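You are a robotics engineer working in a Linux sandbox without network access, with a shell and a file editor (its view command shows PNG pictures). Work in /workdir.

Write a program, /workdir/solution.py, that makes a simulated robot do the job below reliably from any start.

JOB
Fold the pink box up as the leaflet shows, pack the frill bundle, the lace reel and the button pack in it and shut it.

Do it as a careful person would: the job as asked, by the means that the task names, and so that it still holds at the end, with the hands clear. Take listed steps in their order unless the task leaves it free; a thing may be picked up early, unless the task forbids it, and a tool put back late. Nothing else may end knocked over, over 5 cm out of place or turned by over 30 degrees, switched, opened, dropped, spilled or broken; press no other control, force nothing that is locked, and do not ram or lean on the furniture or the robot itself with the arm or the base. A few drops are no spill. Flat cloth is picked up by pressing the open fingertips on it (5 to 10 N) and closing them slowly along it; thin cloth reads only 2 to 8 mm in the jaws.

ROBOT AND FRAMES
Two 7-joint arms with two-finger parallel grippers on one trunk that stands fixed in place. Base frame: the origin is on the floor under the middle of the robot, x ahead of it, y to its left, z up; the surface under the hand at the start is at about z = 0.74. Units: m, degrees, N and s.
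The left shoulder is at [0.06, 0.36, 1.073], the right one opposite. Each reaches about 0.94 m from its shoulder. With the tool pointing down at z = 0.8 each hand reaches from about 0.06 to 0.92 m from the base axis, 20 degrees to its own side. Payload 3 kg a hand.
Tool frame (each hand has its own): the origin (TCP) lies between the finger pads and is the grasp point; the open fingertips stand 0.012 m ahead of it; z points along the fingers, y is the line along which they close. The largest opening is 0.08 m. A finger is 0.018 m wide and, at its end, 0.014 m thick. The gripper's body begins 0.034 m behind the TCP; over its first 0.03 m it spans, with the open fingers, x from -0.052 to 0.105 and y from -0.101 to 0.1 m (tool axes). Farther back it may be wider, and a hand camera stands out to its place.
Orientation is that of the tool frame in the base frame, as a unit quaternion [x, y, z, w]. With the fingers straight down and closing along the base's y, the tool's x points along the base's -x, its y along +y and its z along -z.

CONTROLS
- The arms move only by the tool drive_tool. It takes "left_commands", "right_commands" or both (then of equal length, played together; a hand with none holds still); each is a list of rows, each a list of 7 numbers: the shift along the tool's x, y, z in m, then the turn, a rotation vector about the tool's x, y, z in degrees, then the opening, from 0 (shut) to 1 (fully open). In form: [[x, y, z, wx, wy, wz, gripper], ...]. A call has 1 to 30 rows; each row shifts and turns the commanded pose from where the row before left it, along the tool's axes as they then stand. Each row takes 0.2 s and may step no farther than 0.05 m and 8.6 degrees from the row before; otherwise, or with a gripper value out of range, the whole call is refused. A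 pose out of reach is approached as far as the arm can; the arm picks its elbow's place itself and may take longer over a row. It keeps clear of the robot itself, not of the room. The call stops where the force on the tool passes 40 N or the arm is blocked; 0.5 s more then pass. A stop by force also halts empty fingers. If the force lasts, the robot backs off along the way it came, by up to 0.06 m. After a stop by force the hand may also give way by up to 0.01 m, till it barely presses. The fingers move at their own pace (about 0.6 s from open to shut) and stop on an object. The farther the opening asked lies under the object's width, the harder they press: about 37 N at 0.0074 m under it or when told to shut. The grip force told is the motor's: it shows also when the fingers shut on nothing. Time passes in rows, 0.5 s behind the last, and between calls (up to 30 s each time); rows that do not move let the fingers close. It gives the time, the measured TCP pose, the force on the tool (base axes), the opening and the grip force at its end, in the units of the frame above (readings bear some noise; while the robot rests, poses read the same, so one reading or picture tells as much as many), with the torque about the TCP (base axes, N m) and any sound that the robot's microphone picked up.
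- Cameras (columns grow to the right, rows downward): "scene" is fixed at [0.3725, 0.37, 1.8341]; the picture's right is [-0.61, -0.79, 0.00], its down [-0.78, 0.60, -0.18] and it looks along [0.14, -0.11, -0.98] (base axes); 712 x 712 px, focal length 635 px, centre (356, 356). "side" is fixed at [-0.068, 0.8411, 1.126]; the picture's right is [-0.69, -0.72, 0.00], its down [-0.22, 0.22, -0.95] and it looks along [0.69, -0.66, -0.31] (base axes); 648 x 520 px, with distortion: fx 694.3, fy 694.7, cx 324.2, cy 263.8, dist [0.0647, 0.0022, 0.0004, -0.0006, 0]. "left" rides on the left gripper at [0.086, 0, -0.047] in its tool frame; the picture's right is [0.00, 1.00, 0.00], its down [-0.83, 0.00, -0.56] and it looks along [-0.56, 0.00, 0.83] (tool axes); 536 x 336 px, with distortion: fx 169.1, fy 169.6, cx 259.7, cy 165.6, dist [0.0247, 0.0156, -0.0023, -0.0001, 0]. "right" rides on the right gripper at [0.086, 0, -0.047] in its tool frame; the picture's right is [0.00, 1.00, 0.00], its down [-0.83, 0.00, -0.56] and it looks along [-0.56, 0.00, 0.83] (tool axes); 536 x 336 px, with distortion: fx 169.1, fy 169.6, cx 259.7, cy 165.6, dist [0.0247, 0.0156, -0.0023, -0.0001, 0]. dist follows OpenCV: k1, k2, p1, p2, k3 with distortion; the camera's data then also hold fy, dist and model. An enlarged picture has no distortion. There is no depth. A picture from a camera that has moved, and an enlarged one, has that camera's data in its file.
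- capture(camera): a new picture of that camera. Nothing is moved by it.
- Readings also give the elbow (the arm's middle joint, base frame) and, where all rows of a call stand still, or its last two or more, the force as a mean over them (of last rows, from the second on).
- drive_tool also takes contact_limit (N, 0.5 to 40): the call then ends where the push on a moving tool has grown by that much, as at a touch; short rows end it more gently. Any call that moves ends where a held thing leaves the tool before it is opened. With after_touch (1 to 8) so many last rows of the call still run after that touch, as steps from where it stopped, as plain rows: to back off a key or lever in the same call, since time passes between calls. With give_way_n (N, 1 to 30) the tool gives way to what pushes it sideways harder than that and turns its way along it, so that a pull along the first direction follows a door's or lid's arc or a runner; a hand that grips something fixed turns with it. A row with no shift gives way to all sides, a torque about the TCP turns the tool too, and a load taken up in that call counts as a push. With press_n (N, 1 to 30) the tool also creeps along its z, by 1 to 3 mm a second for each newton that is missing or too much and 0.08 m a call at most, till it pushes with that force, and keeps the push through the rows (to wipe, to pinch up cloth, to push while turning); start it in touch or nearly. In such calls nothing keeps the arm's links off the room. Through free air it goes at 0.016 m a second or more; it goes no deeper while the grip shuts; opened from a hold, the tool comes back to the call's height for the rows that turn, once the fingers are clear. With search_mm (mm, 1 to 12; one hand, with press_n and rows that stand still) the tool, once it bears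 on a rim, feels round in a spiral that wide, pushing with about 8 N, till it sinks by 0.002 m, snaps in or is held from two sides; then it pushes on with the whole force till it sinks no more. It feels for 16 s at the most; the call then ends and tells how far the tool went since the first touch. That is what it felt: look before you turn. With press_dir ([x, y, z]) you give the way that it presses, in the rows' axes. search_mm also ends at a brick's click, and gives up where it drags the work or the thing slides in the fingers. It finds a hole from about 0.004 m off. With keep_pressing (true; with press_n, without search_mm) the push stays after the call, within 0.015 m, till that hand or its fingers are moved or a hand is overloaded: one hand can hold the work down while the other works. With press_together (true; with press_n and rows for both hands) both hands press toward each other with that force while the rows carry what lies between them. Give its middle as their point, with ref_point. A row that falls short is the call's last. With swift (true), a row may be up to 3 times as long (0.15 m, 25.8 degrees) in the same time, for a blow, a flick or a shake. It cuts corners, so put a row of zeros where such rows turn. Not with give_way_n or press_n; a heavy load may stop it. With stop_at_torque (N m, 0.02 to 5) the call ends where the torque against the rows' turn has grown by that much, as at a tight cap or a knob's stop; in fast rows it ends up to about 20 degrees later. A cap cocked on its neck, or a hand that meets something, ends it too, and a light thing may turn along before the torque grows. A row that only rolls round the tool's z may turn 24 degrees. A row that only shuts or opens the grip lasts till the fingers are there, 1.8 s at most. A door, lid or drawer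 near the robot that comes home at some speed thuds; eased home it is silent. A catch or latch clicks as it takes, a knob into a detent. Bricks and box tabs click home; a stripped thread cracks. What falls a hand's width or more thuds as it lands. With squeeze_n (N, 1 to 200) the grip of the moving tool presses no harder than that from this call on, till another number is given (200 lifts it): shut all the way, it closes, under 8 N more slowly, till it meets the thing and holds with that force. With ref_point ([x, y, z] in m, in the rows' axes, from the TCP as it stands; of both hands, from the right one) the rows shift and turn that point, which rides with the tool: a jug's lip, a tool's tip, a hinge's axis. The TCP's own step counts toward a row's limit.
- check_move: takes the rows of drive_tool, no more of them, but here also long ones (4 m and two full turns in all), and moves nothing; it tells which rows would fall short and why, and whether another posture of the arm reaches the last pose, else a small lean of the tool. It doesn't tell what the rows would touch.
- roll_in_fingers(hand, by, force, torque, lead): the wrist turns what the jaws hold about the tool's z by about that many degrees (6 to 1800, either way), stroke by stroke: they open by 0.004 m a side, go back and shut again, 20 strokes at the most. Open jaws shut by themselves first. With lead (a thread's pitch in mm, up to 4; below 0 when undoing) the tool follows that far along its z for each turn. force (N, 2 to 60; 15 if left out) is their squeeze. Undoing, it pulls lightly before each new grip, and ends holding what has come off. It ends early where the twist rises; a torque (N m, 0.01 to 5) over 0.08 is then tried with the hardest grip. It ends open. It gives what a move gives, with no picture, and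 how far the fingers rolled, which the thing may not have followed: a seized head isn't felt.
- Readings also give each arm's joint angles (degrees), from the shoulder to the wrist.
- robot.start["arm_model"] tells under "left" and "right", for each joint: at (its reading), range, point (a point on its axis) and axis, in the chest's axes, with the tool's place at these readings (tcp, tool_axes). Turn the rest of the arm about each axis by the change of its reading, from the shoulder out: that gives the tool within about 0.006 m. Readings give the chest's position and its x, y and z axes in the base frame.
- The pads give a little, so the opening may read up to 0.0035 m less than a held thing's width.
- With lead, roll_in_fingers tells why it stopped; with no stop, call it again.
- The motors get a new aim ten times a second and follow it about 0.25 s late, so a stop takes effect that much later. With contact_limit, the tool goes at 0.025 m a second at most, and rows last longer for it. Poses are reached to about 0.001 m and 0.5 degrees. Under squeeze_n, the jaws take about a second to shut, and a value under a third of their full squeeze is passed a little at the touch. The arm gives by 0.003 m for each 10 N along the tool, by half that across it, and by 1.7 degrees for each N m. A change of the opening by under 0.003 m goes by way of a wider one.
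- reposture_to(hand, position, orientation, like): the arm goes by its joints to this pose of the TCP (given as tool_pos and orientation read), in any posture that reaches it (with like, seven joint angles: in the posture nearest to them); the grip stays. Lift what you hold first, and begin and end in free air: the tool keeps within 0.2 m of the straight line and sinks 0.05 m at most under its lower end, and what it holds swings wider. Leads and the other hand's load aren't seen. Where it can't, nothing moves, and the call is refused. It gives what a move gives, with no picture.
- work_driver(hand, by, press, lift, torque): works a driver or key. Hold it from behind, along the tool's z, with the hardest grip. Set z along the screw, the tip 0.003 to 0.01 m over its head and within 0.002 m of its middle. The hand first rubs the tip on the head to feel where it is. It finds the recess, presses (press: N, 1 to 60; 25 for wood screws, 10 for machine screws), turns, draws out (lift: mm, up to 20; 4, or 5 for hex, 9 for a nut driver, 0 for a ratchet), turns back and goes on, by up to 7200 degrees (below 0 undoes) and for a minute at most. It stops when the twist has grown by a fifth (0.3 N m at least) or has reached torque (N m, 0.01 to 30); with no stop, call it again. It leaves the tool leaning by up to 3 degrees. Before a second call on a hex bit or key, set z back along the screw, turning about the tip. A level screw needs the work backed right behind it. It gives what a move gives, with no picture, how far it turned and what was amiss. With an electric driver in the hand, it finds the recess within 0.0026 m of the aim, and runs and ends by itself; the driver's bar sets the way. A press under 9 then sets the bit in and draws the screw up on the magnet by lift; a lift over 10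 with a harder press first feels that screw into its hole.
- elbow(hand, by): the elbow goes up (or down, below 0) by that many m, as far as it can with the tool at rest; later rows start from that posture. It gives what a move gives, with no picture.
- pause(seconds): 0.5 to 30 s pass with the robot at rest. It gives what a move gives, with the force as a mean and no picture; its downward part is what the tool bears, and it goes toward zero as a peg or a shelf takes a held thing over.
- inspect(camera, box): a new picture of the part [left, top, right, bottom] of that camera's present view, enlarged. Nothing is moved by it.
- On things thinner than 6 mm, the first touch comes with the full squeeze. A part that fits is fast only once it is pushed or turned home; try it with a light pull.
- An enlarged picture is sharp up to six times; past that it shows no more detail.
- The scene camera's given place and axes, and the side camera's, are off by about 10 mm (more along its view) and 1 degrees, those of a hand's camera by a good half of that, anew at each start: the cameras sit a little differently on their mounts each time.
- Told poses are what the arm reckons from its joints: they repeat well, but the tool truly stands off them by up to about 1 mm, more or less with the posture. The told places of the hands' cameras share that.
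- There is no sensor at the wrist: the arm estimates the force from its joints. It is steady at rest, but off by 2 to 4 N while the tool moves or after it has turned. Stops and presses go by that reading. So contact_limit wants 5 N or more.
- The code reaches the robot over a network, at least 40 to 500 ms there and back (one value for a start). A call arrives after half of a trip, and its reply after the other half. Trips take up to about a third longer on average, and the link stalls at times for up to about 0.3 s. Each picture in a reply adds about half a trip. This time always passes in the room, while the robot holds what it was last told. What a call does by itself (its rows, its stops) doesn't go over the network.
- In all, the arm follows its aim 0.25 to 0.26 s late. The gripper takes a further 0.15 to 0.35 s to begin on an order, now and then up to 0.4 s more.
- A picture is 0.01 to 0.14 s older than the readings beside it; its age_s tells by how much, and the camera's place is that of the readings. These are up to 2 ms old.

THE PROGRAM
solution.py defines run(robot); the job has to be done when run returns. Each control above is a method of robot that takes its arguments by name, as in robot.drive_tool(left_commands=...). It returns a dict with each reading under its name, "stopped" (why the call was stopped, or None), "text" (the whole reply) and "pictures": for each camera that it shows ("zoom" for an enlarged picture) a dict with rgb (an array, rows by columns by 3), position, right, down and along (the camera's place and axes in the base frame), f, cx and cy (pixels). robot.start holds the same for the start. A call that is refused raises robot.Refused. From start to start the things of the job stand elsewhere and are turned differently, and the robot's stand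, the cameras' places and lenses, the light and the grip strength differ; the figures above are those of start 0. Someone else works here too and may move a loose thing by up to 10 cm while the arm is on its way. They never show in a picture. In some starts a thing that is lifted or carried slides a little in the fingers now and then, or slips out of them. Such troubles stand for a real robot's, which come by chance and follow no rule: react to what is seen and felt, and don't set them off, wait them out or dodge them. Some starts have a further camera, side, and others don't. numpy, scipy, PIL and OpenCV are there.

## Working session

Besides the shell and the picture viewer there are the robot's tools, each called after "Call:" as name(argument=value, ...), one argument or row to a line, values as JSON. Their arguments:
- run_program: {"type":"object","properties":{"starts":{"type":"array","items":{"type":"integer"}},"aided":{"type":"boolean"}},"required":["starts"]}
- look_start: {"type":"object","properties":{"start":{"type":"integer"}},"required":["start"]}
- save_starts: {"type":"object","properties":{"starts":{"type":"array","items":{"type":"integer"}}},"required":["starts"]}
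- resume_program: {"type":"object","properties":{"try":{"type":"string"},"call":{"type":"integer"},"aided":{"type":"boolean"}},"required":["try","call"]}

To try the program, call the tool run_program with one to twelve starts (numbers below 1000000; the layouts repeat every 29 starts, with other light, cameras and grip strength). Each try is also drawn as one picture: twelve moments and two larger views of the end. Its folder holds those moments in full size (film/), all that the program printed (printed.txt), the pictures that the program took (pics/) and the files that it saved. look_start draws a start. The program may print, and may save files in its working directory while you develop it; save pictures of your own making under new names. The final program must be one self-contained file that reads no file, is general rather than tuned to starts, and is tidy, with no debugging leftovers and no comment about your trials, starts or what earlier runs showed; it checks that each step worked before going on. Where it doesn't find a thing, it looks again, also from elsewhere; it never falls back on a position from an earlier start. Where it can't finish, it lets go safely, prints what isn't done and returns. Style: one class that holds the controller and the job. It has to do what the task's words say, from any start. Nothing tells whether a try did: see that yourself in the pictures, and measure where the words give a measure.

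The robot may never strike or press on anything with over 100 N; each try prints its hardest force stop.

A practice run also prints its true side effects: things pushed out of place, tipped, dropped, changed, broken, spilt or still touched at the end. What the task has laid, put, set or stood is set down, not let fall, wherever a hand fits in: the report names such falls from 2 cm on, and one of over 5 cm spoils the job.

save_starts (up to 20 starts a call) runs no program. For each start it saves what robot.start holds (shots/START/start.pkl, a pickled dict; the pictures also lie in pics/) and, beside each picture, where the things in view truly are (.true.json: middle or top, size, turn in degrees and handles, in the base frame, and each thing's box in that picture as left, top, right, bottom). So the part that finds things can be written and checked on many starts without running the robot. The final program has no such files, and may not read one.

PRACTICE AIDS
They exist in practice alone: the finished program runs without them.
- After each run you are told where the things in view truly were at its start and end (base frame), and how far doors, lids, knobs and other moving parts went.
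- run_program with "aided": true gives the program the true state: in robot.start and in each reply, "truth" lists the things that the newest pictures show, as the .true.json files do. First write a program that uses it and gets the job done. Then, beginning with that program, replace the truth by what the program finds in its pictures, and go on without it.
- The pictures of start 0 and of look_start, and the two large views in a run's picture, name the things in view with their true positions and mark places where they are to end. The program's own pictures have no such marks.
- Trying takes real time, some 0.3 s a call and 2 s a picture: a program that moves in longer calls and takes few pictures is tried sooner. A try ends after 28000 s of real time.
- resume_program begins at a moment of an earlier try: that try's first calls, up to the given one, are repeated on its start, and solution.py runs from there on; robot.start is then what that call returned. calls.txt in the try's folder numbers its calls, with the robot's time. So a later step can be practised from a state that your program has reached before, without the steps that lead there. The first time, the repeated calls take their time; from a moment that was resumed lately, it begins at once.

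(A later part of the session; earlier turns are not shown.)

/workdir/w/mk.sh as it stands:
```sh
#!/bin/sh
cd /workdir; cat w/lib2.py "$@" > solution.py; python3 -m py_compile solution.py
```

```bash
cd /workdir; cat f/b_motion.py f/g_lid.py f/g_z.py
```

```text
class BoxPacker:
    def __init__(self, robot):
        self.robot = robot
        self.troubles = RuntimeError, ValueError, robot.Refused
        self.reading = robot.start
        self.hand = {FRONT: 'left', LID: 'right'}
        self.aim = {hand: self.measured(hand) for hand in HANDS}
        self.opening = {hand: self.reading[hand + '_finger_gap'] * 1000 for hand in HANDS}
        self.clicks = 0
        self.white = {}
        self.box = np.zeros(3 + len(CREASES))
        self.items = {}
        self.held = None
        self.lean = np.zeros(2)
        self.places = {}
        self.mounts = {camera: np.zeros(6) for camera in ('scene', *HANDS)}
        self.set_frame((470, 0, 180))

    # ---------------------------------------------------------------- frames and poses

    def set_frame(self, place):
        """Puts the box frame at (x, y, yaw); it is mirrored if the lid lies to the robot's left."""
        self.place = vec(*place)
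        self.origin = vec(place[0], place[1], TABLE)
        self.axes = turn(EZ * place[2]) @ self.handedness()

    def handedness(self):
        return np.diag([1 if self.hand[LID] == 'right' else -1, 1, 1])

    def pose(self, tip, along=-EZ, camera=EX, gap=None):
        return tool_pose(self.origin + self.axes @ vec(*tip), self.axes @ along, self.axes @ camera, gap)

    def shifted(self, arm, by=(0, 0, 0), gap=None):
        position, axes = self.aim[self.hand[arm]]
        return position + self.axes @ vec(*by), axes, gap

    def lifted(self, arm, height):
        """The path straight up to a height, empty if the fingertips are higher already."""
        rise = height - self.tip(arm)[2]
        return [self.shifted(arm, (0, 0, rise))] if rise > 5 else []

    def pitched(self, pose, angle, pivot):
        """A pose turned about the line along X through pivot."""
        spin = self.axes @ turn(EX * angle) @ self.axes.T
        centre = self.origin + self.axes @ vec(*pivot)
        return centre + spin @ (pose[0] - centre), spin @ pose[1], pose[2]

    def measured(self, hand):
        return (vec(*self.reading[hand + '_tool_pos']) * 1000,
                Rotation.from_quat(self.reading[hand + '_orientation']).as_matrix())

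    def tip(self, arm):
        position, axes = self.measured(self.hand[arm])
        return self.axes.T @ (position + TIP * axes[:, 2] - self.origin)

    def gap(self, arm):
        return self.reading[self.hand[arm] + '_finger_gap'] * 1000

    def force(self, arm):
        return self.axes.T @ vec(*self.reading[self.hand[arm] + '_contact_force'])

    # ---------------------------------------------------------------- motion

    def interpolate(self, hand, path, step, swing):
        (position, axes), gap, poses = self.aim[hand], self.opening[hand], []
        for target, target_axes, new_gap in path:
            gap = gap if new_gap is None else new_gap
            spin = turn_between(axes, target_axes)
            count = int(np.ceil(max(np.linalg.norm(target - position) / step, np.linalg.norm(spin) / swing, 0.5) - 1e-6))
            poses += [(position + (target - position) * part, axes @ turn(spin * part), gap)
                      for part in np.arange(1, count + 1) / count]
            position, axes = target, target_axes
        return poses

    def row_to(self, hand, target, target_axes, gap):
        """The next row toward a pose. Rows are rounded as the robot rounds them, so that no error adds up."""
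        position, axes = self.aim[hand]
        shift, spin = np.round(axes.T @ (target - position), 1), np.round(turn_between(axes, target_axes), 1)
        self.aim[hand], self.opening[hand] = (position + axes @ shift, axes @ turn(spin)), gap
        return [*map(float, shift / 1000), *map(float, spin), float(np.clip(gap / 80, 0, 1))]

    def move_both(self, front, lid, step=45, swing=8, still=0, slack=5, **options):
        """Plays the two arms' paths together; raises RuntimeError if they are stopped or end over slack short.

        Card that slides out from between open fingers is no reason to stop.
        """
        paths = {self.hand[arm]: self.interpolate(self.hand[arm], path, step, swing)
                 for arm, path in ((FRONT, front), (LID, lid)) if path}
        length = max((len(poses) + still for poses in paths.values()), default=0)
        for first in range(0, length, 30):
            commands = {hand + '_commands': [self.row_to(hand, *poses[min(index, len(poses) - 1)])
                                             for index in range(first, min(first + 30, length))]
                        for hand, poses in paths.items()}
            self.reading = self.robot.drive_tool(**commands, **options)
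            self.clicks += self.reading['text'].count('click')
            stopped, short = self.reading['stopped'], 'short' in self.reading['text']
            miss = max(self.miss(hand) for hand in paths)
            for hand in HANDS:
                if stopped or hand in paths and (short or self.strayed(hand)):
                    self.aim[hand] = self.measured(hand)
            if stopped and 'left the tool' in stopped and self.opening[re.search(r'(\w+) hand', stopped)[1]] > 0:
                row = first + int(re.search(r'row (\d+)', stopped)[1])
                rest = [paths.get(self.hand[arm], []) for arm in ARMS]
                return self.move_both(*(poses[min(row, len(poses) - 1):] for poses in rest),
                                      step=step, swing=swing, still=still, slack=slack, **options)
            if stopped and 'contact_limit' in options:
                return
            if stopped or short and miss > slack:
                raise RuntimeError(stopped or 'a pose is out of reach')

    def move(self, arm, *path, **options):
        self.move_both(*((path, ()) if arm == FRONT else ((), path)), **options)

    def miss(self, hand):
        """How far a hand is from where it was sent; a degree counts as 2 mm."""
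        (position, axes), (target, target_axes) = self.measured(hand), self.aim[hand]
        return max(np.linalg.norm(position - target), 2 * np.linalg.norm(turn_between(axes, target_axes)))

    def strayed(self, hand):
        """True if a hand that is up in the free air is not where it was sent."""
        return self.measured(hand)[0][2] > TABLE + 85 and self.miss(hand) > 4

    def reposture(self, hand, position, axes, like):
        """Takes a hand to a pose by the arm's joints, in the posture nearest to the given joint angles."""
        self.reading = self.robot.reposture_to(hand=hand, position=(position / 1000).tolist(), like=list(like),
                                               orientation=Rotation.from_matrix(axes).as_quat().tolist())
        self.aim[hand] = self.measured(hand) if self.reading['stopped'] else (position, axes)

    def settle(self):
        """In free air: raises an elbow that has swung to the side, and puts a hand that is a little off on its aim."""
        for hand, side in zip(HANDS, (1, -1)):
            tool, elbow = (vec(*self.reading[hand + part][:2]) * 1000 - vec(*SHOULDER) * (1, side)
                           for part in ('_tool_pos', '_elbow'))
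            if abs(tool[0] * elbow[1] - tool[1] * elbow[0]) > 45 * np.linalg.norm(tool):
                self.reading = self.robot.elbow(hand=hand, by=0.15)
            if self.miss(hand) > 1.2:
                self.reposture(hand, *self.aim[hand], self.reading[hand + '_joint angles'])

    def unwind(self):
        """Takes a lifted arm that has a joint near its end back to the posture in which it began."""
        for arm, hand in self.hand.items():
            joints = self.robot.start['arm_model'][hand]
            room = np.abs(vec(*joints['range']) - vec(*self.reading[hand + '_joint angles'])[:, None]).min()
            if room < 5 and self.tip(arm)[2] > 140:
                self.reposture(hand, *self.aloft(arm)[-1][:2], joints['at'])

    def wait(self, seconds):
        self.reading = self.robot.pause(seconds=seconds)
        self.clicks += self.reading['text'].count('click')

    def move_pair(self, path, **options):
        """Moves both arms; path(arm) gives the poses of each."""
        self.move_both(path(FRONT), path(LID), **options)

    def carry(self, arms, goal):
        """Takes the box, held by the given arms, and its frame to the goal (x, y, yaw); the arms keep in step."""
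        start, origin, axes = self.place, self.origin, self.axes
        rows = int(np.linalg.norm(goal[:2] - start[:2]) / 9 + abs(goal[2] - start[2]) / 2) + 1
        paths = {arm: [] for arm in ARMS}
        for part in np.arange(1, rows + 1) / rows:
            self.set_frame(start + part * (goal - start))
            spin = self.axes @ axes.T
            for arm in arms:
                position, tool = self.aim[self.hand[arm]]
                paths[arm].append((self.origin + spin @ (position - origin), spin @ tool, None))
        self.box[:3] = goal
        self.move_pair(paths.get)

    def grip(self, arm, thinnest, thickest, **options):
        self.move(arm, self.shifted(arm, gap=0), **options)
        if not thinnest <= self.gap(arm) <= thickest:
            raise RuntimeError(f'the fingers shut at {self.gap(arm):.0f} mm')

    def let_go(self, arm):
        self.move(arm, self.shifted(arm, gap=30))
        self.move(arm, self.shifted(arm, (0, 0, 75)))

    def reach_edges(self, arms, pose_at):
        """Sets these arms' fingertips beside edges of the flat card and returns their heights, just clear of the table.

        pose_at(arm, height, clear) is the pose that far outside the edge. The table's height is felt on the card.
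        """
        def follow(stops, step):
            self.move_pair(lambda arm: [pose_at(arm, *stop) for stop in stops(arm)] if arm in arms else [], step=step)

        def height(arm):
            return self.measured(self.hand[arm])[0][2] - pose_at(arm, 0, 0)[0][2]

        follow(lambda arm: [(20, -10)], 45)
        follow(lambda arm: [(6, -10)], 8)
        follow(lambda arm: [(0.8, -10)], 1)
        if max(map(height, arms)) > 6:
            raise RuntimeError('something lies on the card or under it')
        wanted = {arm: min(height(arm) - 2.2, 1.8) for arm in arms}
        follow(lambda arm: [(18, -10), (18, 8), (6, 8)], 15)
        follow(lambda arm: [(wanted[arm], 8)], 1)
        return {arm: wanted[arm] - np.clip(height(arm) - wanted[arm], 0, 1.2) for arm in arms}

    def withdraw(self):
        """Opens both hands, draws them back from whatever they touch and lifts them apart."""
        def opened(arm):
            return [self.shifted(arm, gap=min(80, self.gap(arm) + 16))]

        def backed(arm):
            position, axes = self.aim[self.hand[arm]]
            return [(position - 45 * axes[:, 2], axes, None)]

        def lifted(arm):
            position, axes = self.aim[self.hand[arm]]
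            return [(position + (0, 50 * self.side_of(arm), max(0, 170 - self.tip(arm)[2])), axes, None)]

        self.aim = {hand: self.measured(hand) for hand in HANDS}
        for path in (opened, backed, lifted):
            try:
                self.move_pair(path, step=15, still=2, slack=100, squeeze_n=200)
            except self.troubles as trouble:
                print(f'While drawing the hands back: {trouble}')

    # ---------------------------------------------------------------- back wall, flap and wings

    def fold_back_and_flap(self):
        """Tips the box to pinch the lid's flap, raises the back wall by it, and then bends the flap over."""
        def at(back, lid, angle, gap=None, away=14):
            y, z = on_lid(back, lid, 153) + away * heading(angle)
            return self.pose((30, y, z), -vec(0, *heading(angle)), gap=gap)

        def tipped(pose, part=1):
            return self.pitched(pose, 10 * part, (0, -83, 0))

        first, lid, flap = map(self.angle, ('back wall', 'lid', 'flap'))
        if flap > 50:
            return
        self.grip_side(FRONT, FAR, -48, 26)
        if first + lid > 18:
            slope = max(first + lid + flap, 35)
            self.move(LID, at(first, lid, slope, 72, 90))
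            self.move(LID, at(first, lid, slope), step=15)
            self.grip(LID, 1, 6)
        else:
            hold, parts = self.on_side(FRONT, FAR, 90, 36, -48, 26), np.linspace(0, 1, 6)[1:]
            self.move(FRONT, tipped(hold), swing=3)
            self.move(LID, tipped(at(18, 0, 45, 72, 90)), tipped(at(first - 4.5, lid, 35 + flap, 72, 60)))
            self.move(LID, tipped(at(first - 4.5, lid, 35 + flap)), step=15)
            self.grip(LID, 1, 6)
            rising = map(at, first - 4.5 + (25 - first) * parts, 5 * parts, 55 + (flap - 20) * (1 - parts))
            self.move_both([tipped(hold, 1 - part) for part in parts], list(map(tipped, rising, 1 - parts)))
        backs = np.linspace(max(first, 25), 84, 13)
        self.move(LID, *map(at, backs, np.minimum(backs / 4, 10), 42 + 0.7 * backs), slack=40)
        self.wait(3)
        self.move(LID, *(at(back, back / 10, 100) for back in np.linspace(76, 0, 13)))
        self.move(LID, at(0, 0, 104), at(0, 0, 108))
        self.wait(6)
        self.move(LID, *(at(back, 0, angle) for back, angle in zip(np.linspace(0, 12, 6), np.linspace(100, 76, 6))))
        self.move(LID, self.shifted(LID, gap=30), still=3)
        self.move(LID, at(12, 0, 76, away=110))
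        self.let_go(FRONT)
        self.expect({'back wall': 11, 'lid': 3, 'flap': 60})
        self.look('back wall', 'lid', 'flap')
        if self.angle('flap') < 35:
            raise RuntimeError('the flap did not stay folded')

    def raise_back_wall(self):
        """Stands back wall and lid up again by pushing under the lid's end; the two creases share the bend."""
        def at(back, clear=0, rise=0):
            lid = 0.6 * back + 3
            crease, lean = on_lid(back, lid, 0), np.interp(back + lid, (10, 30, 60, 105), (24, 40, 40, 22))
            lap = np.interp(back + lid, (3, 11, 35, 60), (-10, 0, 10, 22))
            return self.behind(crease + leading_corner(back + lid, lean, 153, lap) + (clear, rise), lean, 0, FINGER)

        first = np.clip(0.7 * self.angle('back wall') + 0.5 * self.angle('lid') - 2, 0, 40)
        self.grip_side(FRONT, FAR, -48, 30)
        self.move(LID, at(first, 80, 70), at(first, 35), step=30)
        self.move(LID, at(first, 3), step=8)
        self.move(LID, *map(at, np.linspace(first + 2, 66, 20)), slack=40)
        self.wait(6)
        self.move(LID, *map(at, np.linspace(60, 25, 8)), at(18, 20), at(18, 70))
        self.move(LID, *self.aloft(LID))
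        self.let_go(FRONT)
        self.expect({'back wall': 36, 'lid': 8, 'flap': 62})
        self.look('back wall', 'lid')
        if self.angle('back wall') + self.angle('lid') < 28:
            raise RuntimeError('the back wall did not stay up')

    def behind(self, corner, lean, gap, offset, x=-10):
        """Fingers that lean back over the lid, their middle that far behind a corner given as (Y, Z)."""
        return self.pose((x, *corner + offset * heading(-lean)), vec(0, -sin(lean), -cos(lean)), gap=gap)

    # ---------------------------------------------------------------- packing

    def in_box(self, x, y, angle):
        """The base frame's x, y and yaw of a place in the box."""
        along = self.axes @ vec(*heading(angle), 0)
        return vec(*(self.origin + self.axes @ vec(x, y, 0))[:2], np.degrees(np.arctan2(along[1], along[0])))

    def inside(self):
        """The map's cells within the box, clear of where the wings and the flap come down."""
        return self.footprint([self.in_box(x, y, 0)[:2] for x, y in mirrored([(97, -68), (97, 82)])], np.zeros(3))

    def pack(self, name):
        """Carries an item low to the box's side, finds the box once more, and sets the item down in it.

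        An item that has slipped into the box is taken up again, or left there if the fingers cannot get at it.
        """
        try:
            arm = self.pick(name)
        except RuntimeError:
            if self.held or self.inside()[self.item_cells(name)].mean() < 0.6:
                raise
            self.withdraw()
            self.look()
            return
        if self.lean.any():
            self.set_aside(arm, name, self.work_zone())
            return self.pack(name)
        goal, source = self.in_box(*PACKED[name]), self.items[name][:2]
        camera, distance = self.easy_heading(arm, goal[2]), np.linalg.norm(source - goal[:2])
        self.move(-arm, *self.lookout(-arm))
        if distance > 240:
            self.move(arm, self.hover(goal[:2] + (source - goal[:2]) * 240 / distance, camera, 42), step=25, swing=6)
        if not self.find_box([self.take(self.hand[-arm])], ()):
            raise RuntimeError('the box is not where it was')
        goal = self.in_box(*PACKED[name])
        camera += wrap(goal[2] - camera, 180)
        self.move(arm, *self.lifted(arm, 80), self.hover(goal, camera, 80), step=25, swing=6)
        self.set_down(arm, name, goal, camera, 2 * HALF_CARD)
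        found = self.find_item(name, [self.take(self.hand[arm])], self.spots_around(goal, 35, 7))
        self.look()
        if found is None:
            raise RuntimeError(f'the {name} is not seen in the box')
        self.items[name] = found
        if not self.inside()[self.item_cells(name)].all():
            raise RuntimeError(f'the {name} lies in the way of the lid')

    # ---------------------------------------------------------------- shutting

    def before(self, y, z):
        """Open fingers that lean back over the front wall, their upper corners at (Y, Z)."""
        return self.pose((0, *vec(y, z) - HALF_PAD * heading(35)), vec(0, sin(35), -cos(35)), -EY, 70)

    def lower_lid(self):
        """Brings the lid down over the box, with the jaws astride the corner of lid and flap."""
        def astride(back, lid, out=0, away=0):
            gap = np.interp(back + lid, (94, 110), (78, 50))
            return self.behind(on_lid(back, lid, 125 + away, HALF_CARD + out), min(58, 150 - back - lid), gap, -gap / 2)

        back, lid = self.angle('back wall'), self.angle('lid')
        if back + lid < 110:
            self.move(FRONT, self.before(-100, 140), self.before(-66, 75), step=30)
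            self.move(FRONT, self.before(-66, 61), step=2)
        self.move(LID, astride(back, lid, 10, 60))
        self.move(LID, astride(back, lid, 10), step=15)
        backs = np.linspace(back, 90, 13)
        self.move(LID, *map(astride, backs, np.maximum(lid, np.interp(backs, (50, 70, 86, 90), (0, 7, 15, 22)))), step=15)
        self.move(FRONT, self.shifted(FRONT, (0, 0, 12)), step=3)
        self.move(FRONT, self.before(-230, 130), step=35)
        self.move(LID, *(astride(90, angle) for angle in np.linspace(max(lid, 26), 68, 11)), step=12)

    def tuck_flap(self):
        """One hand walks back on the lid and steers it by its rear corner; the other guides the flap into the box."""
        def lid(along, slope=22):
            return on_lid(90, 90 - slope, along, HALF_CARD)

        def astride(slope):
            rear = vec(83.3, 42)
            spans = [lid(along, slope) - rear for along in np.arange(40, 80, 0.2)]
            span = min(spans, key=lambda each: abs(np.linalg.norm(each) - 68))
            return self.behind(rear + (8, 0), np.degrees(np.arctan2(span[1], -span[0])), 68, -34)

        self.move(LID, self.behind(lid(125), 22, 50, -25), self.behind(lid(111), 40, 50, -39), step=10, swing=6)
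        self.move(LID, self.behind(lid(60), 40, 50, -39), step=10)
        self.move(LID, self.behind(lid(60), 22, 50, -39), self.behind(lid(138), 18, 50, 39), step=10, swing=4)
        self.move(LID, self.behind(lid(74), 18, 68, 48), astride(21), step=10, swing=4)
        self.move(FRONT, self.before(-133, 102), step=20)
        self.move(FRONT, *map(self.before, (-103, -91, -81, -69), (102, 95, 86, 80)), step=5)
        self.move_both(list(map(self.before, (-69, -70, -70, -71, -72), (76, 72, 69, 69, 69))),
                       list(map(astride, (19, 17, 15, 13, 11))))
        self.move(FRONT, self.before(-88, 72), self.before(-113, 110), step=15)
        self.move(LID, *map(astride, (8, 5, 2, 0)))

    def shut(self):
        if self.angle('back wall') + self.angle('lid') < 160:
            self.lower_lid()
            self.tuck_flap()
        self.move(FRONT, self.before(-48, 100), self.before(-48, 85), step=15)
        self.move(FRONT, self.before(-48, 65), step=3)
        self.wait(8)
        self.move(LID, self.shifted(LID, (0, 5, 3)), self.shifted(LID, (0, 20, 60)), step=10)
        self.move(FRONT, self.before(-48, 80), self.before(-103, 150), step=15)
        self.wait(5)
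        self.expect({'back wall': 88, 'lid': 92, 'flap': 88})
        self.look('back wall', 'lid')
        if self.angle('back wall') + self.angle('lid') < 174:
            raise RuntimeError('the lid did not stay shut')

    # ---------------------------------------------------------------- the job

    def prepare(self):
        self.map_table(self.survey())
        self.plan_places()

    def steps(self):
        """The job's parts in the leaflet's order: what each achieves, where the box lies for it, and the call."""
        raising = self.lift_edge, self.fold_up
        return [('finding the box and the items', None, self.prepare), ('making room', None, self.clear_way),
                *(('the side walls', 'walls', step, 'side', side) for step in raising for side in SIDES),
                *(('the ears', 'walls', self.fold_ear, side, end) for side in SIDES for end in (LID, FRONT)),
                ('the front wall', 'walls', self.roll_front), ('the flap', 'lid', self.fold_back_and_flap),
                *(('the wings', 'lid', step, 'wing', side) for step in raising for side in SIDES),
                ('the back wall', 'lid', self.raise_back_wall),
                *((f'packing the {name}', 'packing', self.pack, name) for name in ITEMS),
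                ('shutting the lid', 'walls', self.shut)]

    def attempt(self, place, step, *arguments):
        """Runs a step with the box at its place, and again from a fresh look if it fails."""
        for number in range(1, TRIES + 1):
            try:
                if number > 1:
                    self.recover()
                    self.unwind()
                    if self.places:
                        self.look(*CREASES)
                if place:
                    self.bring_to(place)
                return step(*arguments)
            except self.troubles as trouble:
                if number == TRIES:
                    raise
                print(f'Trying again, as {trouble}.')

    def recover(self):
        """Sets down what is held and frees both hands."""
        self.aim = {hand: self.measured(hand) for hand in HANDS}
        if self.held:
            try:
                self.put_back()
            except self.troubles as trouble:
                print(f'Nothing was put back, as {trouble}.')
            self.held = None
        self.withdraw()

    def run(self):
        steps = self.steps()
        for index, (_, *call) in enumerate(steps):
            try:
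                self.attempt(*call)
            except self.troubles as trouble:
                self.recover()
                left = ', '.join(dict.fromkeys(step[0] for step in steps[index:]))
                print(f'Stopped, as {trouble}. Not done: {left}.')
                return
        print('The box is folded, packed and shut.')
```

```bash
cd /workdir; cat f/f_fold.py f/e_items.py; cat f/mk.sh f/m1.py f/m2.py
```

```text
    # ---------------------------------------------------------------- bringing the blank within reach

    def plan_places(self):
        """Where the box is to lie for each part of the work: clear of the table's edge and of what stands behind."""
        behind = ~self.bare & self.table & (np.abs(MAP[..., 1]) < 280) & (MAP[..., 0] > self.edge + 250)
        limit = MAP[behind.sum(axis=1) * CELL > 80, 0, 0].min(initial=900)
        bench = max(min(480, limit - 190), self.edge + 120, 435)
        side, yaw = self.side_of(FRONT), self.place[2] - wrap(self.place[2], 180)
        self.places = {'walls': vec(bench, 30 * side, yaw), 'lid': vec(bench, max(200, bench - 295) * side, yaw),
                       'packing': vec(bench, 0, yaw + 90 * side)}

    def work_zone(self):
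        return self.footprint(vec(*WORK_AREA) * (1, self.side_of(FRONT)), (self.places['walls'][0], 0, 0))

    def clear_way(self):
        """Sets aside the items that lie where the blank will be slid or folded."""
        goal, zone = self.places['walls'], self.work_zone()
        for part in np.linspace(0, 1, 9):
            zone |= self.footprint(BLANK_AREA, self.place + part * (goal - self.place))
        for _ in range(8):
            in_the_way = [name for name in ITEMS if (self.item_cells(name) & zone).any()]
            if not in_the_way:
                return
            self.set_aside(self.pick(in_the_way[0]), in_the_way[0], zone)
            self.seek_items(self.overview())
        raise RuntimeError('the items are still in the way')

    def slide_blank(self, goal):
        """Clamps the flat blank by its ends, lifts them a little and slides it to the goal."""
        def at(arm, height, clear):
            out, up = vec((196.7 if arm == FRONT else 331.9) + clear, height) + HALF_PAD * heading(3)
            return self.pose((0, arm * out, up), vec(0, arm * sin(3), -cos(3)), arm * EY, 80)

        self.look()
        self.move_pair(lambda arm: [at(arm, 90, -10)])
        heights = self.reach_edges(ARMS, at)
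        self.move_pair(lambda arm: [at(arm, heights[arm], -4.5)], step=1.2, still=1)
        self.move_pair(lambda arm: [at(arm, heights[arm] + 7, -4.5)], step=1.5)
        self.carry(ARMS, goal)
        self.move_pair(lambda arm: [at(arm, heights[arm] + 7, 8)], step=4)

    def slide_box(self, goal):
        """Takes the box by its far side wall and slides it to the goal."""
        self.move(LID, *self.aloft(LID))
        self.grip_side(FRONT, FAR, -10, 0)
        self.carry([FRONT], goal)
        self.let_go(FRONT)

    def bring_to(self, place):
        goal = self.places[place] + (0, 0, 360 * round((self.place[2] - self.places[place][2]) / 360))
        for _ in range(4):
            if np.linalg.norm(self.place[:2] - goal[:2]) < 15 and abs(self.place[2] - goal[2]) < 4:
                return
            (self.slide_box if self.angle(('side', FAR)) > 70 else self.slide_blank)(goal)
            self.look()
        raise RuntimeError('the box did not follow the hands')

    # ---------------------------------------------------------------- side walls and their ears

    def outside(self, kind, arm, corner, lean=0, aside=0):
        """FRONT at the far or LID at the near one of two panels, the fingers' corner (out, up) from its crease."""
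        crease, _, y = PAIRS[kind]
        out, up = corner + HALF_PAD * heading(-lean)
        return self.pose((arm * (crease + out), y + arm * aside, up), vec(-arm * sin(lean), 0, -cos(lean)), gap=44)

    def stand_by(self, kind):
        """Takes the hands past each other, on their way to or from a pair of panels."""
        y = PAIRS[kind][2]
        self.move_both([self.pose((-170, y - 90, 170))], [self.pose((180, y + 110, 195))])

    def press(self, kind, arm):
        """Presses the base or the lid flat on the table, near the crease on this arm's side."""
        for height, step in ((100, 45), (50, 45), (12, 10), (-2 if arm == FAR else -1, 1.5)):
            self.move(arm, self.outside(kind, arm, vec(-45, height), 15, 25), step=step)

    def leave_panel(self, kind, arm, expected, least):
        """Takes the hands off a side wall or wing and checks the angle at which it stays."""
        self.move_pair(lambda each: [self.shifted(each, (each * out, 0, up)) for out, up in ((6, 12), (15, 100))], step=20)
        self.stand_by(kind)
        self.expect({(kind, arm): expected})
        self.look(*((kind, side) for side in SIDES))
        if self.angle((kind, arm)) < least:
            raise RuntimeError(f'a {kind} did not stay up')

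    def lift_edge(self, kind, arm):
        """Lifts a flat side wall or wing by its edge; the second stroke gets under what the first has left raised."""
        def at(angle, radius, rise=0):
            return self.outside(kind, arm, radius * heading(angle) + (0, rise), np.interp(angle, (15, 55), (0, 15)))

        width = PAIRS[kind][1]
        if self.angle((kind, arm)) > 22:
            return
        self.stand_by(kind)
        for each in (NEAR, FAR):
            if each == arm:
                self.move(arm, at(0, width - 10, 90), at(0, width - 10, 20))
            else:
                self.press(kind, each)
        lowest = self.reach_edges([arm], lambda _, height, clear: at(0, width + clear, height))[arm]
        squeeze = 9 if arm == FAR else 12
        for height in (lowest, lowest + 1.5):
            self.move(arm, at(0, width + 8, height), step=3)
            self.move(arm, at(0, width - squeeze, height), step=1.5)
            self.move(arm, *(at(angle, width - np.interp(angle, (25, 64), (squeeze, 7)), height)
                             for angle in (2, 5, *range(8, 65, 7))), still=6)
            self.move(arm, at(52, width - 2), at(40, width + 4), at(28, width + 12), at(10, width + 12), step=15)
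        self.leave_panel(kind, arm, 30, 18)

    def fold_up(self, kind, arm):
        """Bends a lifted side wall or wing so far that it springs back upright, the far one of a pair first.

        The other hand presses the box down, or stops it at the foot of the panel that is up already.
        """
        def at(angle, clear=0, rise=0):
            lean = np.interp(angle, (60, 135), (0, 25))
            corner = leading_corner(angle, lean, PAIRS[kind][1], 14) + (clear, HALF_CARD + rise)
            return self.outside(kind, arm, corner, lean)

        self.stand_by(kind)
        if arm == FAR:
            self.press(kind, NEAR)
        self.move(arm, at(25, 18, 80), at(25, 18, 10))
        if arm == NEAR:
            self.move(FAR, *(self.outside(kind, FAR, corner, 20) for corner in ((28, 100), (28, 25))))
            self.move(FAR, *(self.outside(kind, FAR, corner, 20) for corner in ((12, 9), (2, 9))), step=5)
        self.move(arm, at(25, 14), *map(at, np.linspace(28, 154, 22)), step=8)
        self.wait(6)
        self.move(arm, *map(at, np.linspace(144, 64, 9)), step=12)
        self.leave_panel(kind, arm, 88, 76)

    def on_side(self, arm, side, angle, radius, y=0, lean=0, gap=None):
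        """The jaws astride a side wall that stands at angle, their tips radius from its crease."""
        up = vec(side * cos(angle), 0, sin(angle))
        tip = vec(side * 101.5, y, HALF_CARD) + radius * up
        return self.pose(tip, -up * cos(lean) - arm * EY * sin(lean), arm * EY, gap)

    def grip_side(self, arm, side, y, lean):
        angle = min(90, self.angle(('side', side)))
        self.move(arm, self.on_side(arm, side, 90, 110, y, lean, 44), self.on_side(arm, side, angle, 70, y, lean))
        self.move(arm, self.on_side(arm, side, angle, 36, y, lean), self.on_side(arm, side, 90, 36, y, lean), step=15)
        self.grip(arm, 1, 6)

    def fold_ear(self, side, arm):
        """One hand holds the side wall while the other sweeps the ear at its own end inward."""
        ear = 'ear', side, arm

        def at(angle, rise=0):
            along, behind = vec(-side * sin(angle), arm * cos(angle)), vec(side * cos(angle), arm * sin(angle))
            lean = np.interp(angle, (-18, 30), (14, 0)) if side == FAR else 16
            finger = HALF_CARD + FINGER * abs(behind[0]) + HALF_PAD * abs(behind[1]) + 18 * sin(lean) * max(0, cos(angle))
            place = vec(side * 101.5, arm * 78.3) + 40 * along + finger * behind
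            return self.pose((*place, 35 + rise), vec(side * sin(lean), -arm * sin(14), -1), arm * EY, 0)

        self.move(arm, self.pose((side * 100, arm * 160, 130), vec(max(0, side * sin(16)), 0, -1), arm * EY, 0))
        self.grip_side(-arm, side, -arm * 55, 22)
        self.move(arm, at(-18, 70), at(-18), step=30)
        self.move(arm, *map(at, np.linspace(0, 145, 11)), step=12)
        self.wait(4)
        self.move(arm, *map(at, np.linspace(130, 65, 5)), at(65, 70), step=20)
        self.let_go(-arm)
        self.expect({ear: 83})
        self.look(ear)
        if self.angle(ear) < 55:
            raise RuntimeError('an ear did not stay folded')

    # ---------------------------------------------------------------- the front wall

    def on_front(self, gap, height, lean=0, opening=None):
        """The jaws astride the front wall, the outer finger against it."""
        y, z = vec(-83, height) + gap / 2 * heading(lean)
        return self.pose((-20, y, z), vec(0, sin(lean), -cos(lean)), gap=gap if opening is None else opening)

    def roll_front(self):
        """Raises the front wall and rolls the inner wall over the ears till its tabs click into the base."""
        def pushing(corner, lean):
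            y, z = corner - (FINGER + 18) * heading(lean)
            return self.pose((-20, y, z), vec(0, sin(lean), -cos(lean)), gap=36)

        def raising(angle, clear=0, rise=0):
            lean = np.interp(angle, (0, 60, 100), (30, 25, 15))
            out, up = leading_corner(angle, lean, 109.7, 15)
            return pushing(vec(-81.5 - out - clear, HALF_CARD + up + rise), lean)

        def rolling(angle, radius):
            out, up = 6.8 * heading(45 + angle / 2) + radius * heading(angle) + HALF_CARD * underside(angle)
            return pushing(vec(-81.5 - out, 53 + HALF_CARD + up), np.interp(angle, (100, 170), (15, 0)))

        def tilted(pose, part=1):
            return self.pitched(pose, -14 * part, (0, 81.5, 0))

        self.grip_side(LID, NEAR, 52, 18)
        hold, parts = self.on_side(LID, NEAR, 90, 36, 52, 18), np.linspace(0, 1, 9)[1:]
        self.move(LID, tilted(hold), swing=3)
        self.move(FRONT, tilted(raising(0, 20, 80)), tilted(raising(0, 20)), step=30)
        self.move(FRONT, tilted(raising(0)), step=8)
        self.move_both([tilted(raising(42 * part), 1 - part) for part in parts],
                       [tilted(hold, 1 - part) for part in parts])
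        self.move(FRONT, *map(raising, np.linspace(42, 96, 10)))
        self.move(FRONT, *map(rolling, np.linspace(105, 175, 8), np.linspace(35, 27, 8)), step=8)
        self.move(FRONT, self.pose((-20, -72, 57)), self.pose((-20, -72, 46)),
                  self.pose((-20, -66, 40)), self.pose((-20, -66, 25)), step=4)
        self.clicks = 0
        self.move(FRONT, self.on_front(32, 22), self.on_front(28, 18), self.on_front(24, 14), still=3)
        self.move(FRONT, self.on_front(14, 14, opening=0), still=4)
        for _ in range(3):
            if self.clicks < 2:
                self.move(FRONT, self.on_front(12, 14, 10, 0), swing=4)
                self.move(FRONT, self.on_front(10, 14, -6, 0), self.on_front(10, 14, 0, 0), swing=4, slack=20)
        self.move(FRONT, self.on_front(10, 14, 0, 0))
        self.move(LID, self.shifted(LID, gap=30))
        self.move(LID, self.shifted(LID, (0, 10, 35)), self.shifted(LID, (0, 100, 105)))
        self.let_go(FRONT)
        self.expect({'front wall': 90, 'wall top': 80, 'inner wall': 100, ('side', FAR): 89, ('side', NEAR): 89})
        self.expect({('ear', side, FRONT): 90 for side in SIDES})
        self.look('front wall', 'wall top', 'inner wall')
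        if self.angle('front wall') < 80 or self.angle('wall top') + self.angle('inner wall') < 150:
            raise RuntimeError("the inner wall's tabs did not hold")

    # ---------------------------------------------------------------- carrying the items

    @staticmethod
    def hover(place, camera, height, gap=None, lean=(0, 0)):
        """Fingertips over a place on the table, the hand camera toward a heading; they lean that way and across it."""
        level = lean[0] * heading(camera) + lean[1] * heading(camera + 90)
        tip = vec(place[0], place[1], TABLE + height)
        return tool_pose(tip, vec(*np.radians(level), -1), vec(*heading(camera), 0), gap)

    def arm_for(self, name):
        return FRONT if self.items[name][1] * self.side_of(FRONT) > 0 else LID

    def easy_heading(self, arm, camera):
        """Of a heading for the hand camera and its opposite, the one that suits the arm's wrist."""
        easy = 170 if self.hand[arm] == 'left' else 220
        return easy + wrap(camera - easy, 180)

    def others(self, name):
        return np.any([self.item_cells(other) for other in ITEMS if other != name], axis=0)

    def grasp_heading(self, name):
        """Where the hand camera is to point so that the jaws close across the item with room for the fingers."""
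        place, (length, width) = self.items[name], ITEMS[name]
        if length != width:
            return self.easy_heading(self.arm_for(name), place[2])
        room = np.minimum(self.clearance(self.others(name)), self.clearance(~self.bare & self.table) + 5)
        fingers = oblong(2 * HALF_PAD, 110)
        return max((self.easy_heading(self.arm_for(name), camera) for camera in (180, 210, 150, 240, 120, 270)),
                   key=lambda camera: room[self.footprint(fingers, (*place[:2], camera))].min(initial=15))

    def grasp_lean(self, name, camera):
        """How the fingers have to lean for an item that is very near the shoulder or very far from it."""
        inward = vec(*SHOULDER) * (1, self.side_of(self.arm_for(name))) - self.items[name][:2]
        distance = np.linalg.norm(inward)
        lean = np.interp(distance, (240, NEAREST - 1, NEAREST, FARTHEST, FARTHEST + 1, 810), (25, 5, 0, 0, -5, -20))
        return np.clip(lean * vec(heading(camera), heading(camera + 90)) @ inward / distance, (-25, -8), (25, 8))

    def close_in(self, name):
        """Brings the open fingers just over an item, looking again on the way down, and follows it if it moves."""
        height = 130
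        for _ in range(10):
            arm, place, camera = self.arm_for(name), self.items[name], self.grasp_heading(name)
            pose = self.hover(place, camera, height, 80, self.grasp_lean(name, camera))
            self.move(arm, *self.lifted(arm, height), pose, still=3, step=40, slack=40)
            found = self.find_item(name, [self.take(self.hand[arm])], self.spots_around(place, height, 7))
            if found is None and height == 130:
                self.seek(name)
                continue
            steady = found is not None and np.linalg.norm(found[:2] - place[:2]) < (20 if height == 130 else 8)
            if found is not None:
                self.items[name] = found
            if steady and height < 130 and arm == self.arm_for(name):
                return arm
            height = 62 if steady and arm == self.arm_for(name) else 130
        raise RuntimeError(f'the {name} does not lie where it is seen')

    def pick(self, name):
        """Takes an item in the nearer hand and lifts it a little; returns the arm."""
        arm, width = self.close_in(name), ITEMS[name][1]
        place, camera = self.items[name], self.grasp_heading(name)
        self.lean = self.grasp_lean(name, camera)
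        self.move(arm, self.shifted(arm, gap=min(80, width + 26)), self.holding(place, camera, 60))
        self.move(arm, self.holding(place, camera, GRASP_HEIGHT), contact_limit=8)
        if self.tip(arm)[2] > GRASP_HEIGHT + 5:
            raise RuntimeError(f'a finger came down on the {name}')
        self.grip(arm, width - 14, width + 5, squeeze_n=25)
        self.held = arm, name, place, camera
        self.move(arm, self.holding(place, camera, 42), step=15, slack=15)
        self.check_hold(arm, name)
        return arm

    def holding(self, place, camera, height):
        """The hand over a place, leaning as it did for its last grasp."""
        return self.hover(place, camera, height, lean=self.lean)

    def check_hold(self, arm, name):
        if self.gap(arm) < ITEMS[name][1] - 16:
            raise RuntimeError(f'the {name} slipped from the fingers')

    def set_down(self, arm, name, place, camera, floor=0):
        """Lowers the held item till it rests on a floor that high, and lets go of it."""
        self.check_hold(arm, name)
        self.move(arm, self.holding(place, camera, floor + GRASP_HEIGHT - 1), contact_limit=8)
        if self.tip(arm)[2] > floor + GRASP_HEIGHT + 11:
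            raise RuntimeError(f'the {name} met something as it was lowered')
        self.items[name], self.held = vec(place[0], place[1], camera), None
        self.move(arm, self.shifted(arm, gap=self.gap(arm) + 9), still=3, squeeze_n=200)
        self.move(arm, self.holding(place, camera, 130), step=15, still=3, slack=40)

    def put_back(self):
        """Sets an item that is still in the fingers down where it was taken from."""
        arm, name, place, camera = self.held
        self.check_hold(arm, name)
        height = max(self.tip(arm)[2], 42 if self.tip(arm)[2] < 50 else 80)
        self.move(arm, *self.lifted(arm, height), self.holding(place, camera, height), step=25, swing=6)
        self.set_down(arm, name, place, camera)

    def free_spot(self, name, zone):
        """The x, y and yaw, outside the zone and on the item's side, that is near and has the most room."""
        side, (length, width) = np.sign(self.items[name][1]), ITEMS[name]
        others = self.others(name)
        reach = np.linalg.norm(MAP[..., :2] - (SHOULDER[0], side * SHOULDER[1]), axis=2)
        distance = np.linalg.norm(MAP[..., :2] - self.items[name][:2], axis=2)
        best = np.inf, None
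        for yaw, order in ((0, 1), (90, -1)):
            def lack(blocked, wanted, fingers=0):
                size = np.round(vec(length, width + 2 * fingers)[::order] / CELL).astype(int)
                return np.maximum(wanted - ndimage.minimum_filter(self.clearance(blocked), size), 0)

            cost = (distance + 20 * lack(zone, 20) + 300 * lack(zone, 5)
                    + 8 * lack(others, 50) + 1000 * lack(others, 5, 25) + 1000 * lack(~self.bare, 10, 25)
                    + 3 * lack(~self.bare, 60) + 4 * np.maximum(np.abs(reach - 500) - 130, 0)
                    + 1e5 * ((MAP[..., 1] * side < 0) | (reach < NEAREST + 20) | (reach > FARTHEST - 20)))
            if cost.min() < best[0]:
                best = cost.min(), vec(*MAP.reshape(-1, 3)[cost.argmin(), :2], yaw)
        return best[1]

    def set_aside(self, arm, name, zone):
        """Sets the held item down outside the zone."""
        spot = self.free_spot(name, zone)
        camera = self.easy_heading(arm, spot[2])
        self.move(arm, self.holding(spot, camera, 42), step=25, swing=6)
        self.set_down(arm, name, spot, camera)
#!/bin/sh
# usage: f/mk.sh main.py [run_prefix step]
cd /workdir; cat f/a_head.py f/a2_model.py f/b_motion.py f/c_vision.py f/d_survey.py f/e_items.py f/f_fold.py $(ls f/g_*.py 2>/dev/null) f/dev.py > solution.py
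if [ -n "$2" ]; then python3 - "$2" "$3" >> solution.py <<'P'
import sys,glob,pickle,base64
r=sorted(glob.glob('/workdir/runs/%s*'%sys.argv[1]))[0]; k=sys.argv[2]; k=int(k) if k.isdigit() else k
S=pickle.load(open(r+'/snaps.pkl','rb')); n,s=S[k]; n+=len(open(r+'/calls.txt').read().strip().split('\n'))-S['end'] if 'end' in S else 0
print('STATE=%r'%base64.b64encode(s)); print(r,'call',n,file=sys.stderr)
P
else echo "STATE=None" >> solution.py; fi
echo "FIRST=${3:-0}" >> solution.py; cat $1 >> solution.py; python3 -m py_compile solution.py
python3 f/names.py
def run(robot):
    d=Dev(robot,STATE); d.play(FIRST)
class Drop(Dev):
    at={'frill bundle':30,'lace reel':25,'button pack':45}
    def move(s,arm,*path,**kw):
        if s.held and kw.get('swing')==6 and path[-1][0][2]>TABLE+85 and s.held[1] in s.at:
            d=s.at.pop(s.held[1]); p=s.aim[s.hand[arm]][0]; g=path[-1]; v=(p-g[0])*(1,1,0); v=v/np.linalg.norm(v)
            super().move(arm,*path[:-1],(g[0]+d*v,g[1],None),**kw)
            super().move(arm,s.shifted(arm,gap=80),still=2); super().move(arm,s.shifted(arm,gap=0),still=2)
            T=s.robot.capture(camera='scene')['truth']; T=s.robot.T[s.held[1]]
            print('DROP',s.held[1],s.axes.T@(np.multiply(T['centre'],1000)-s.origin),T.get('tilt'))
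            raise RuntimeError('induced')
        super().move(arm,*path,**kw)
def run(robot):
    d=Drop(robot,STATE); d.play(FIRST)
```

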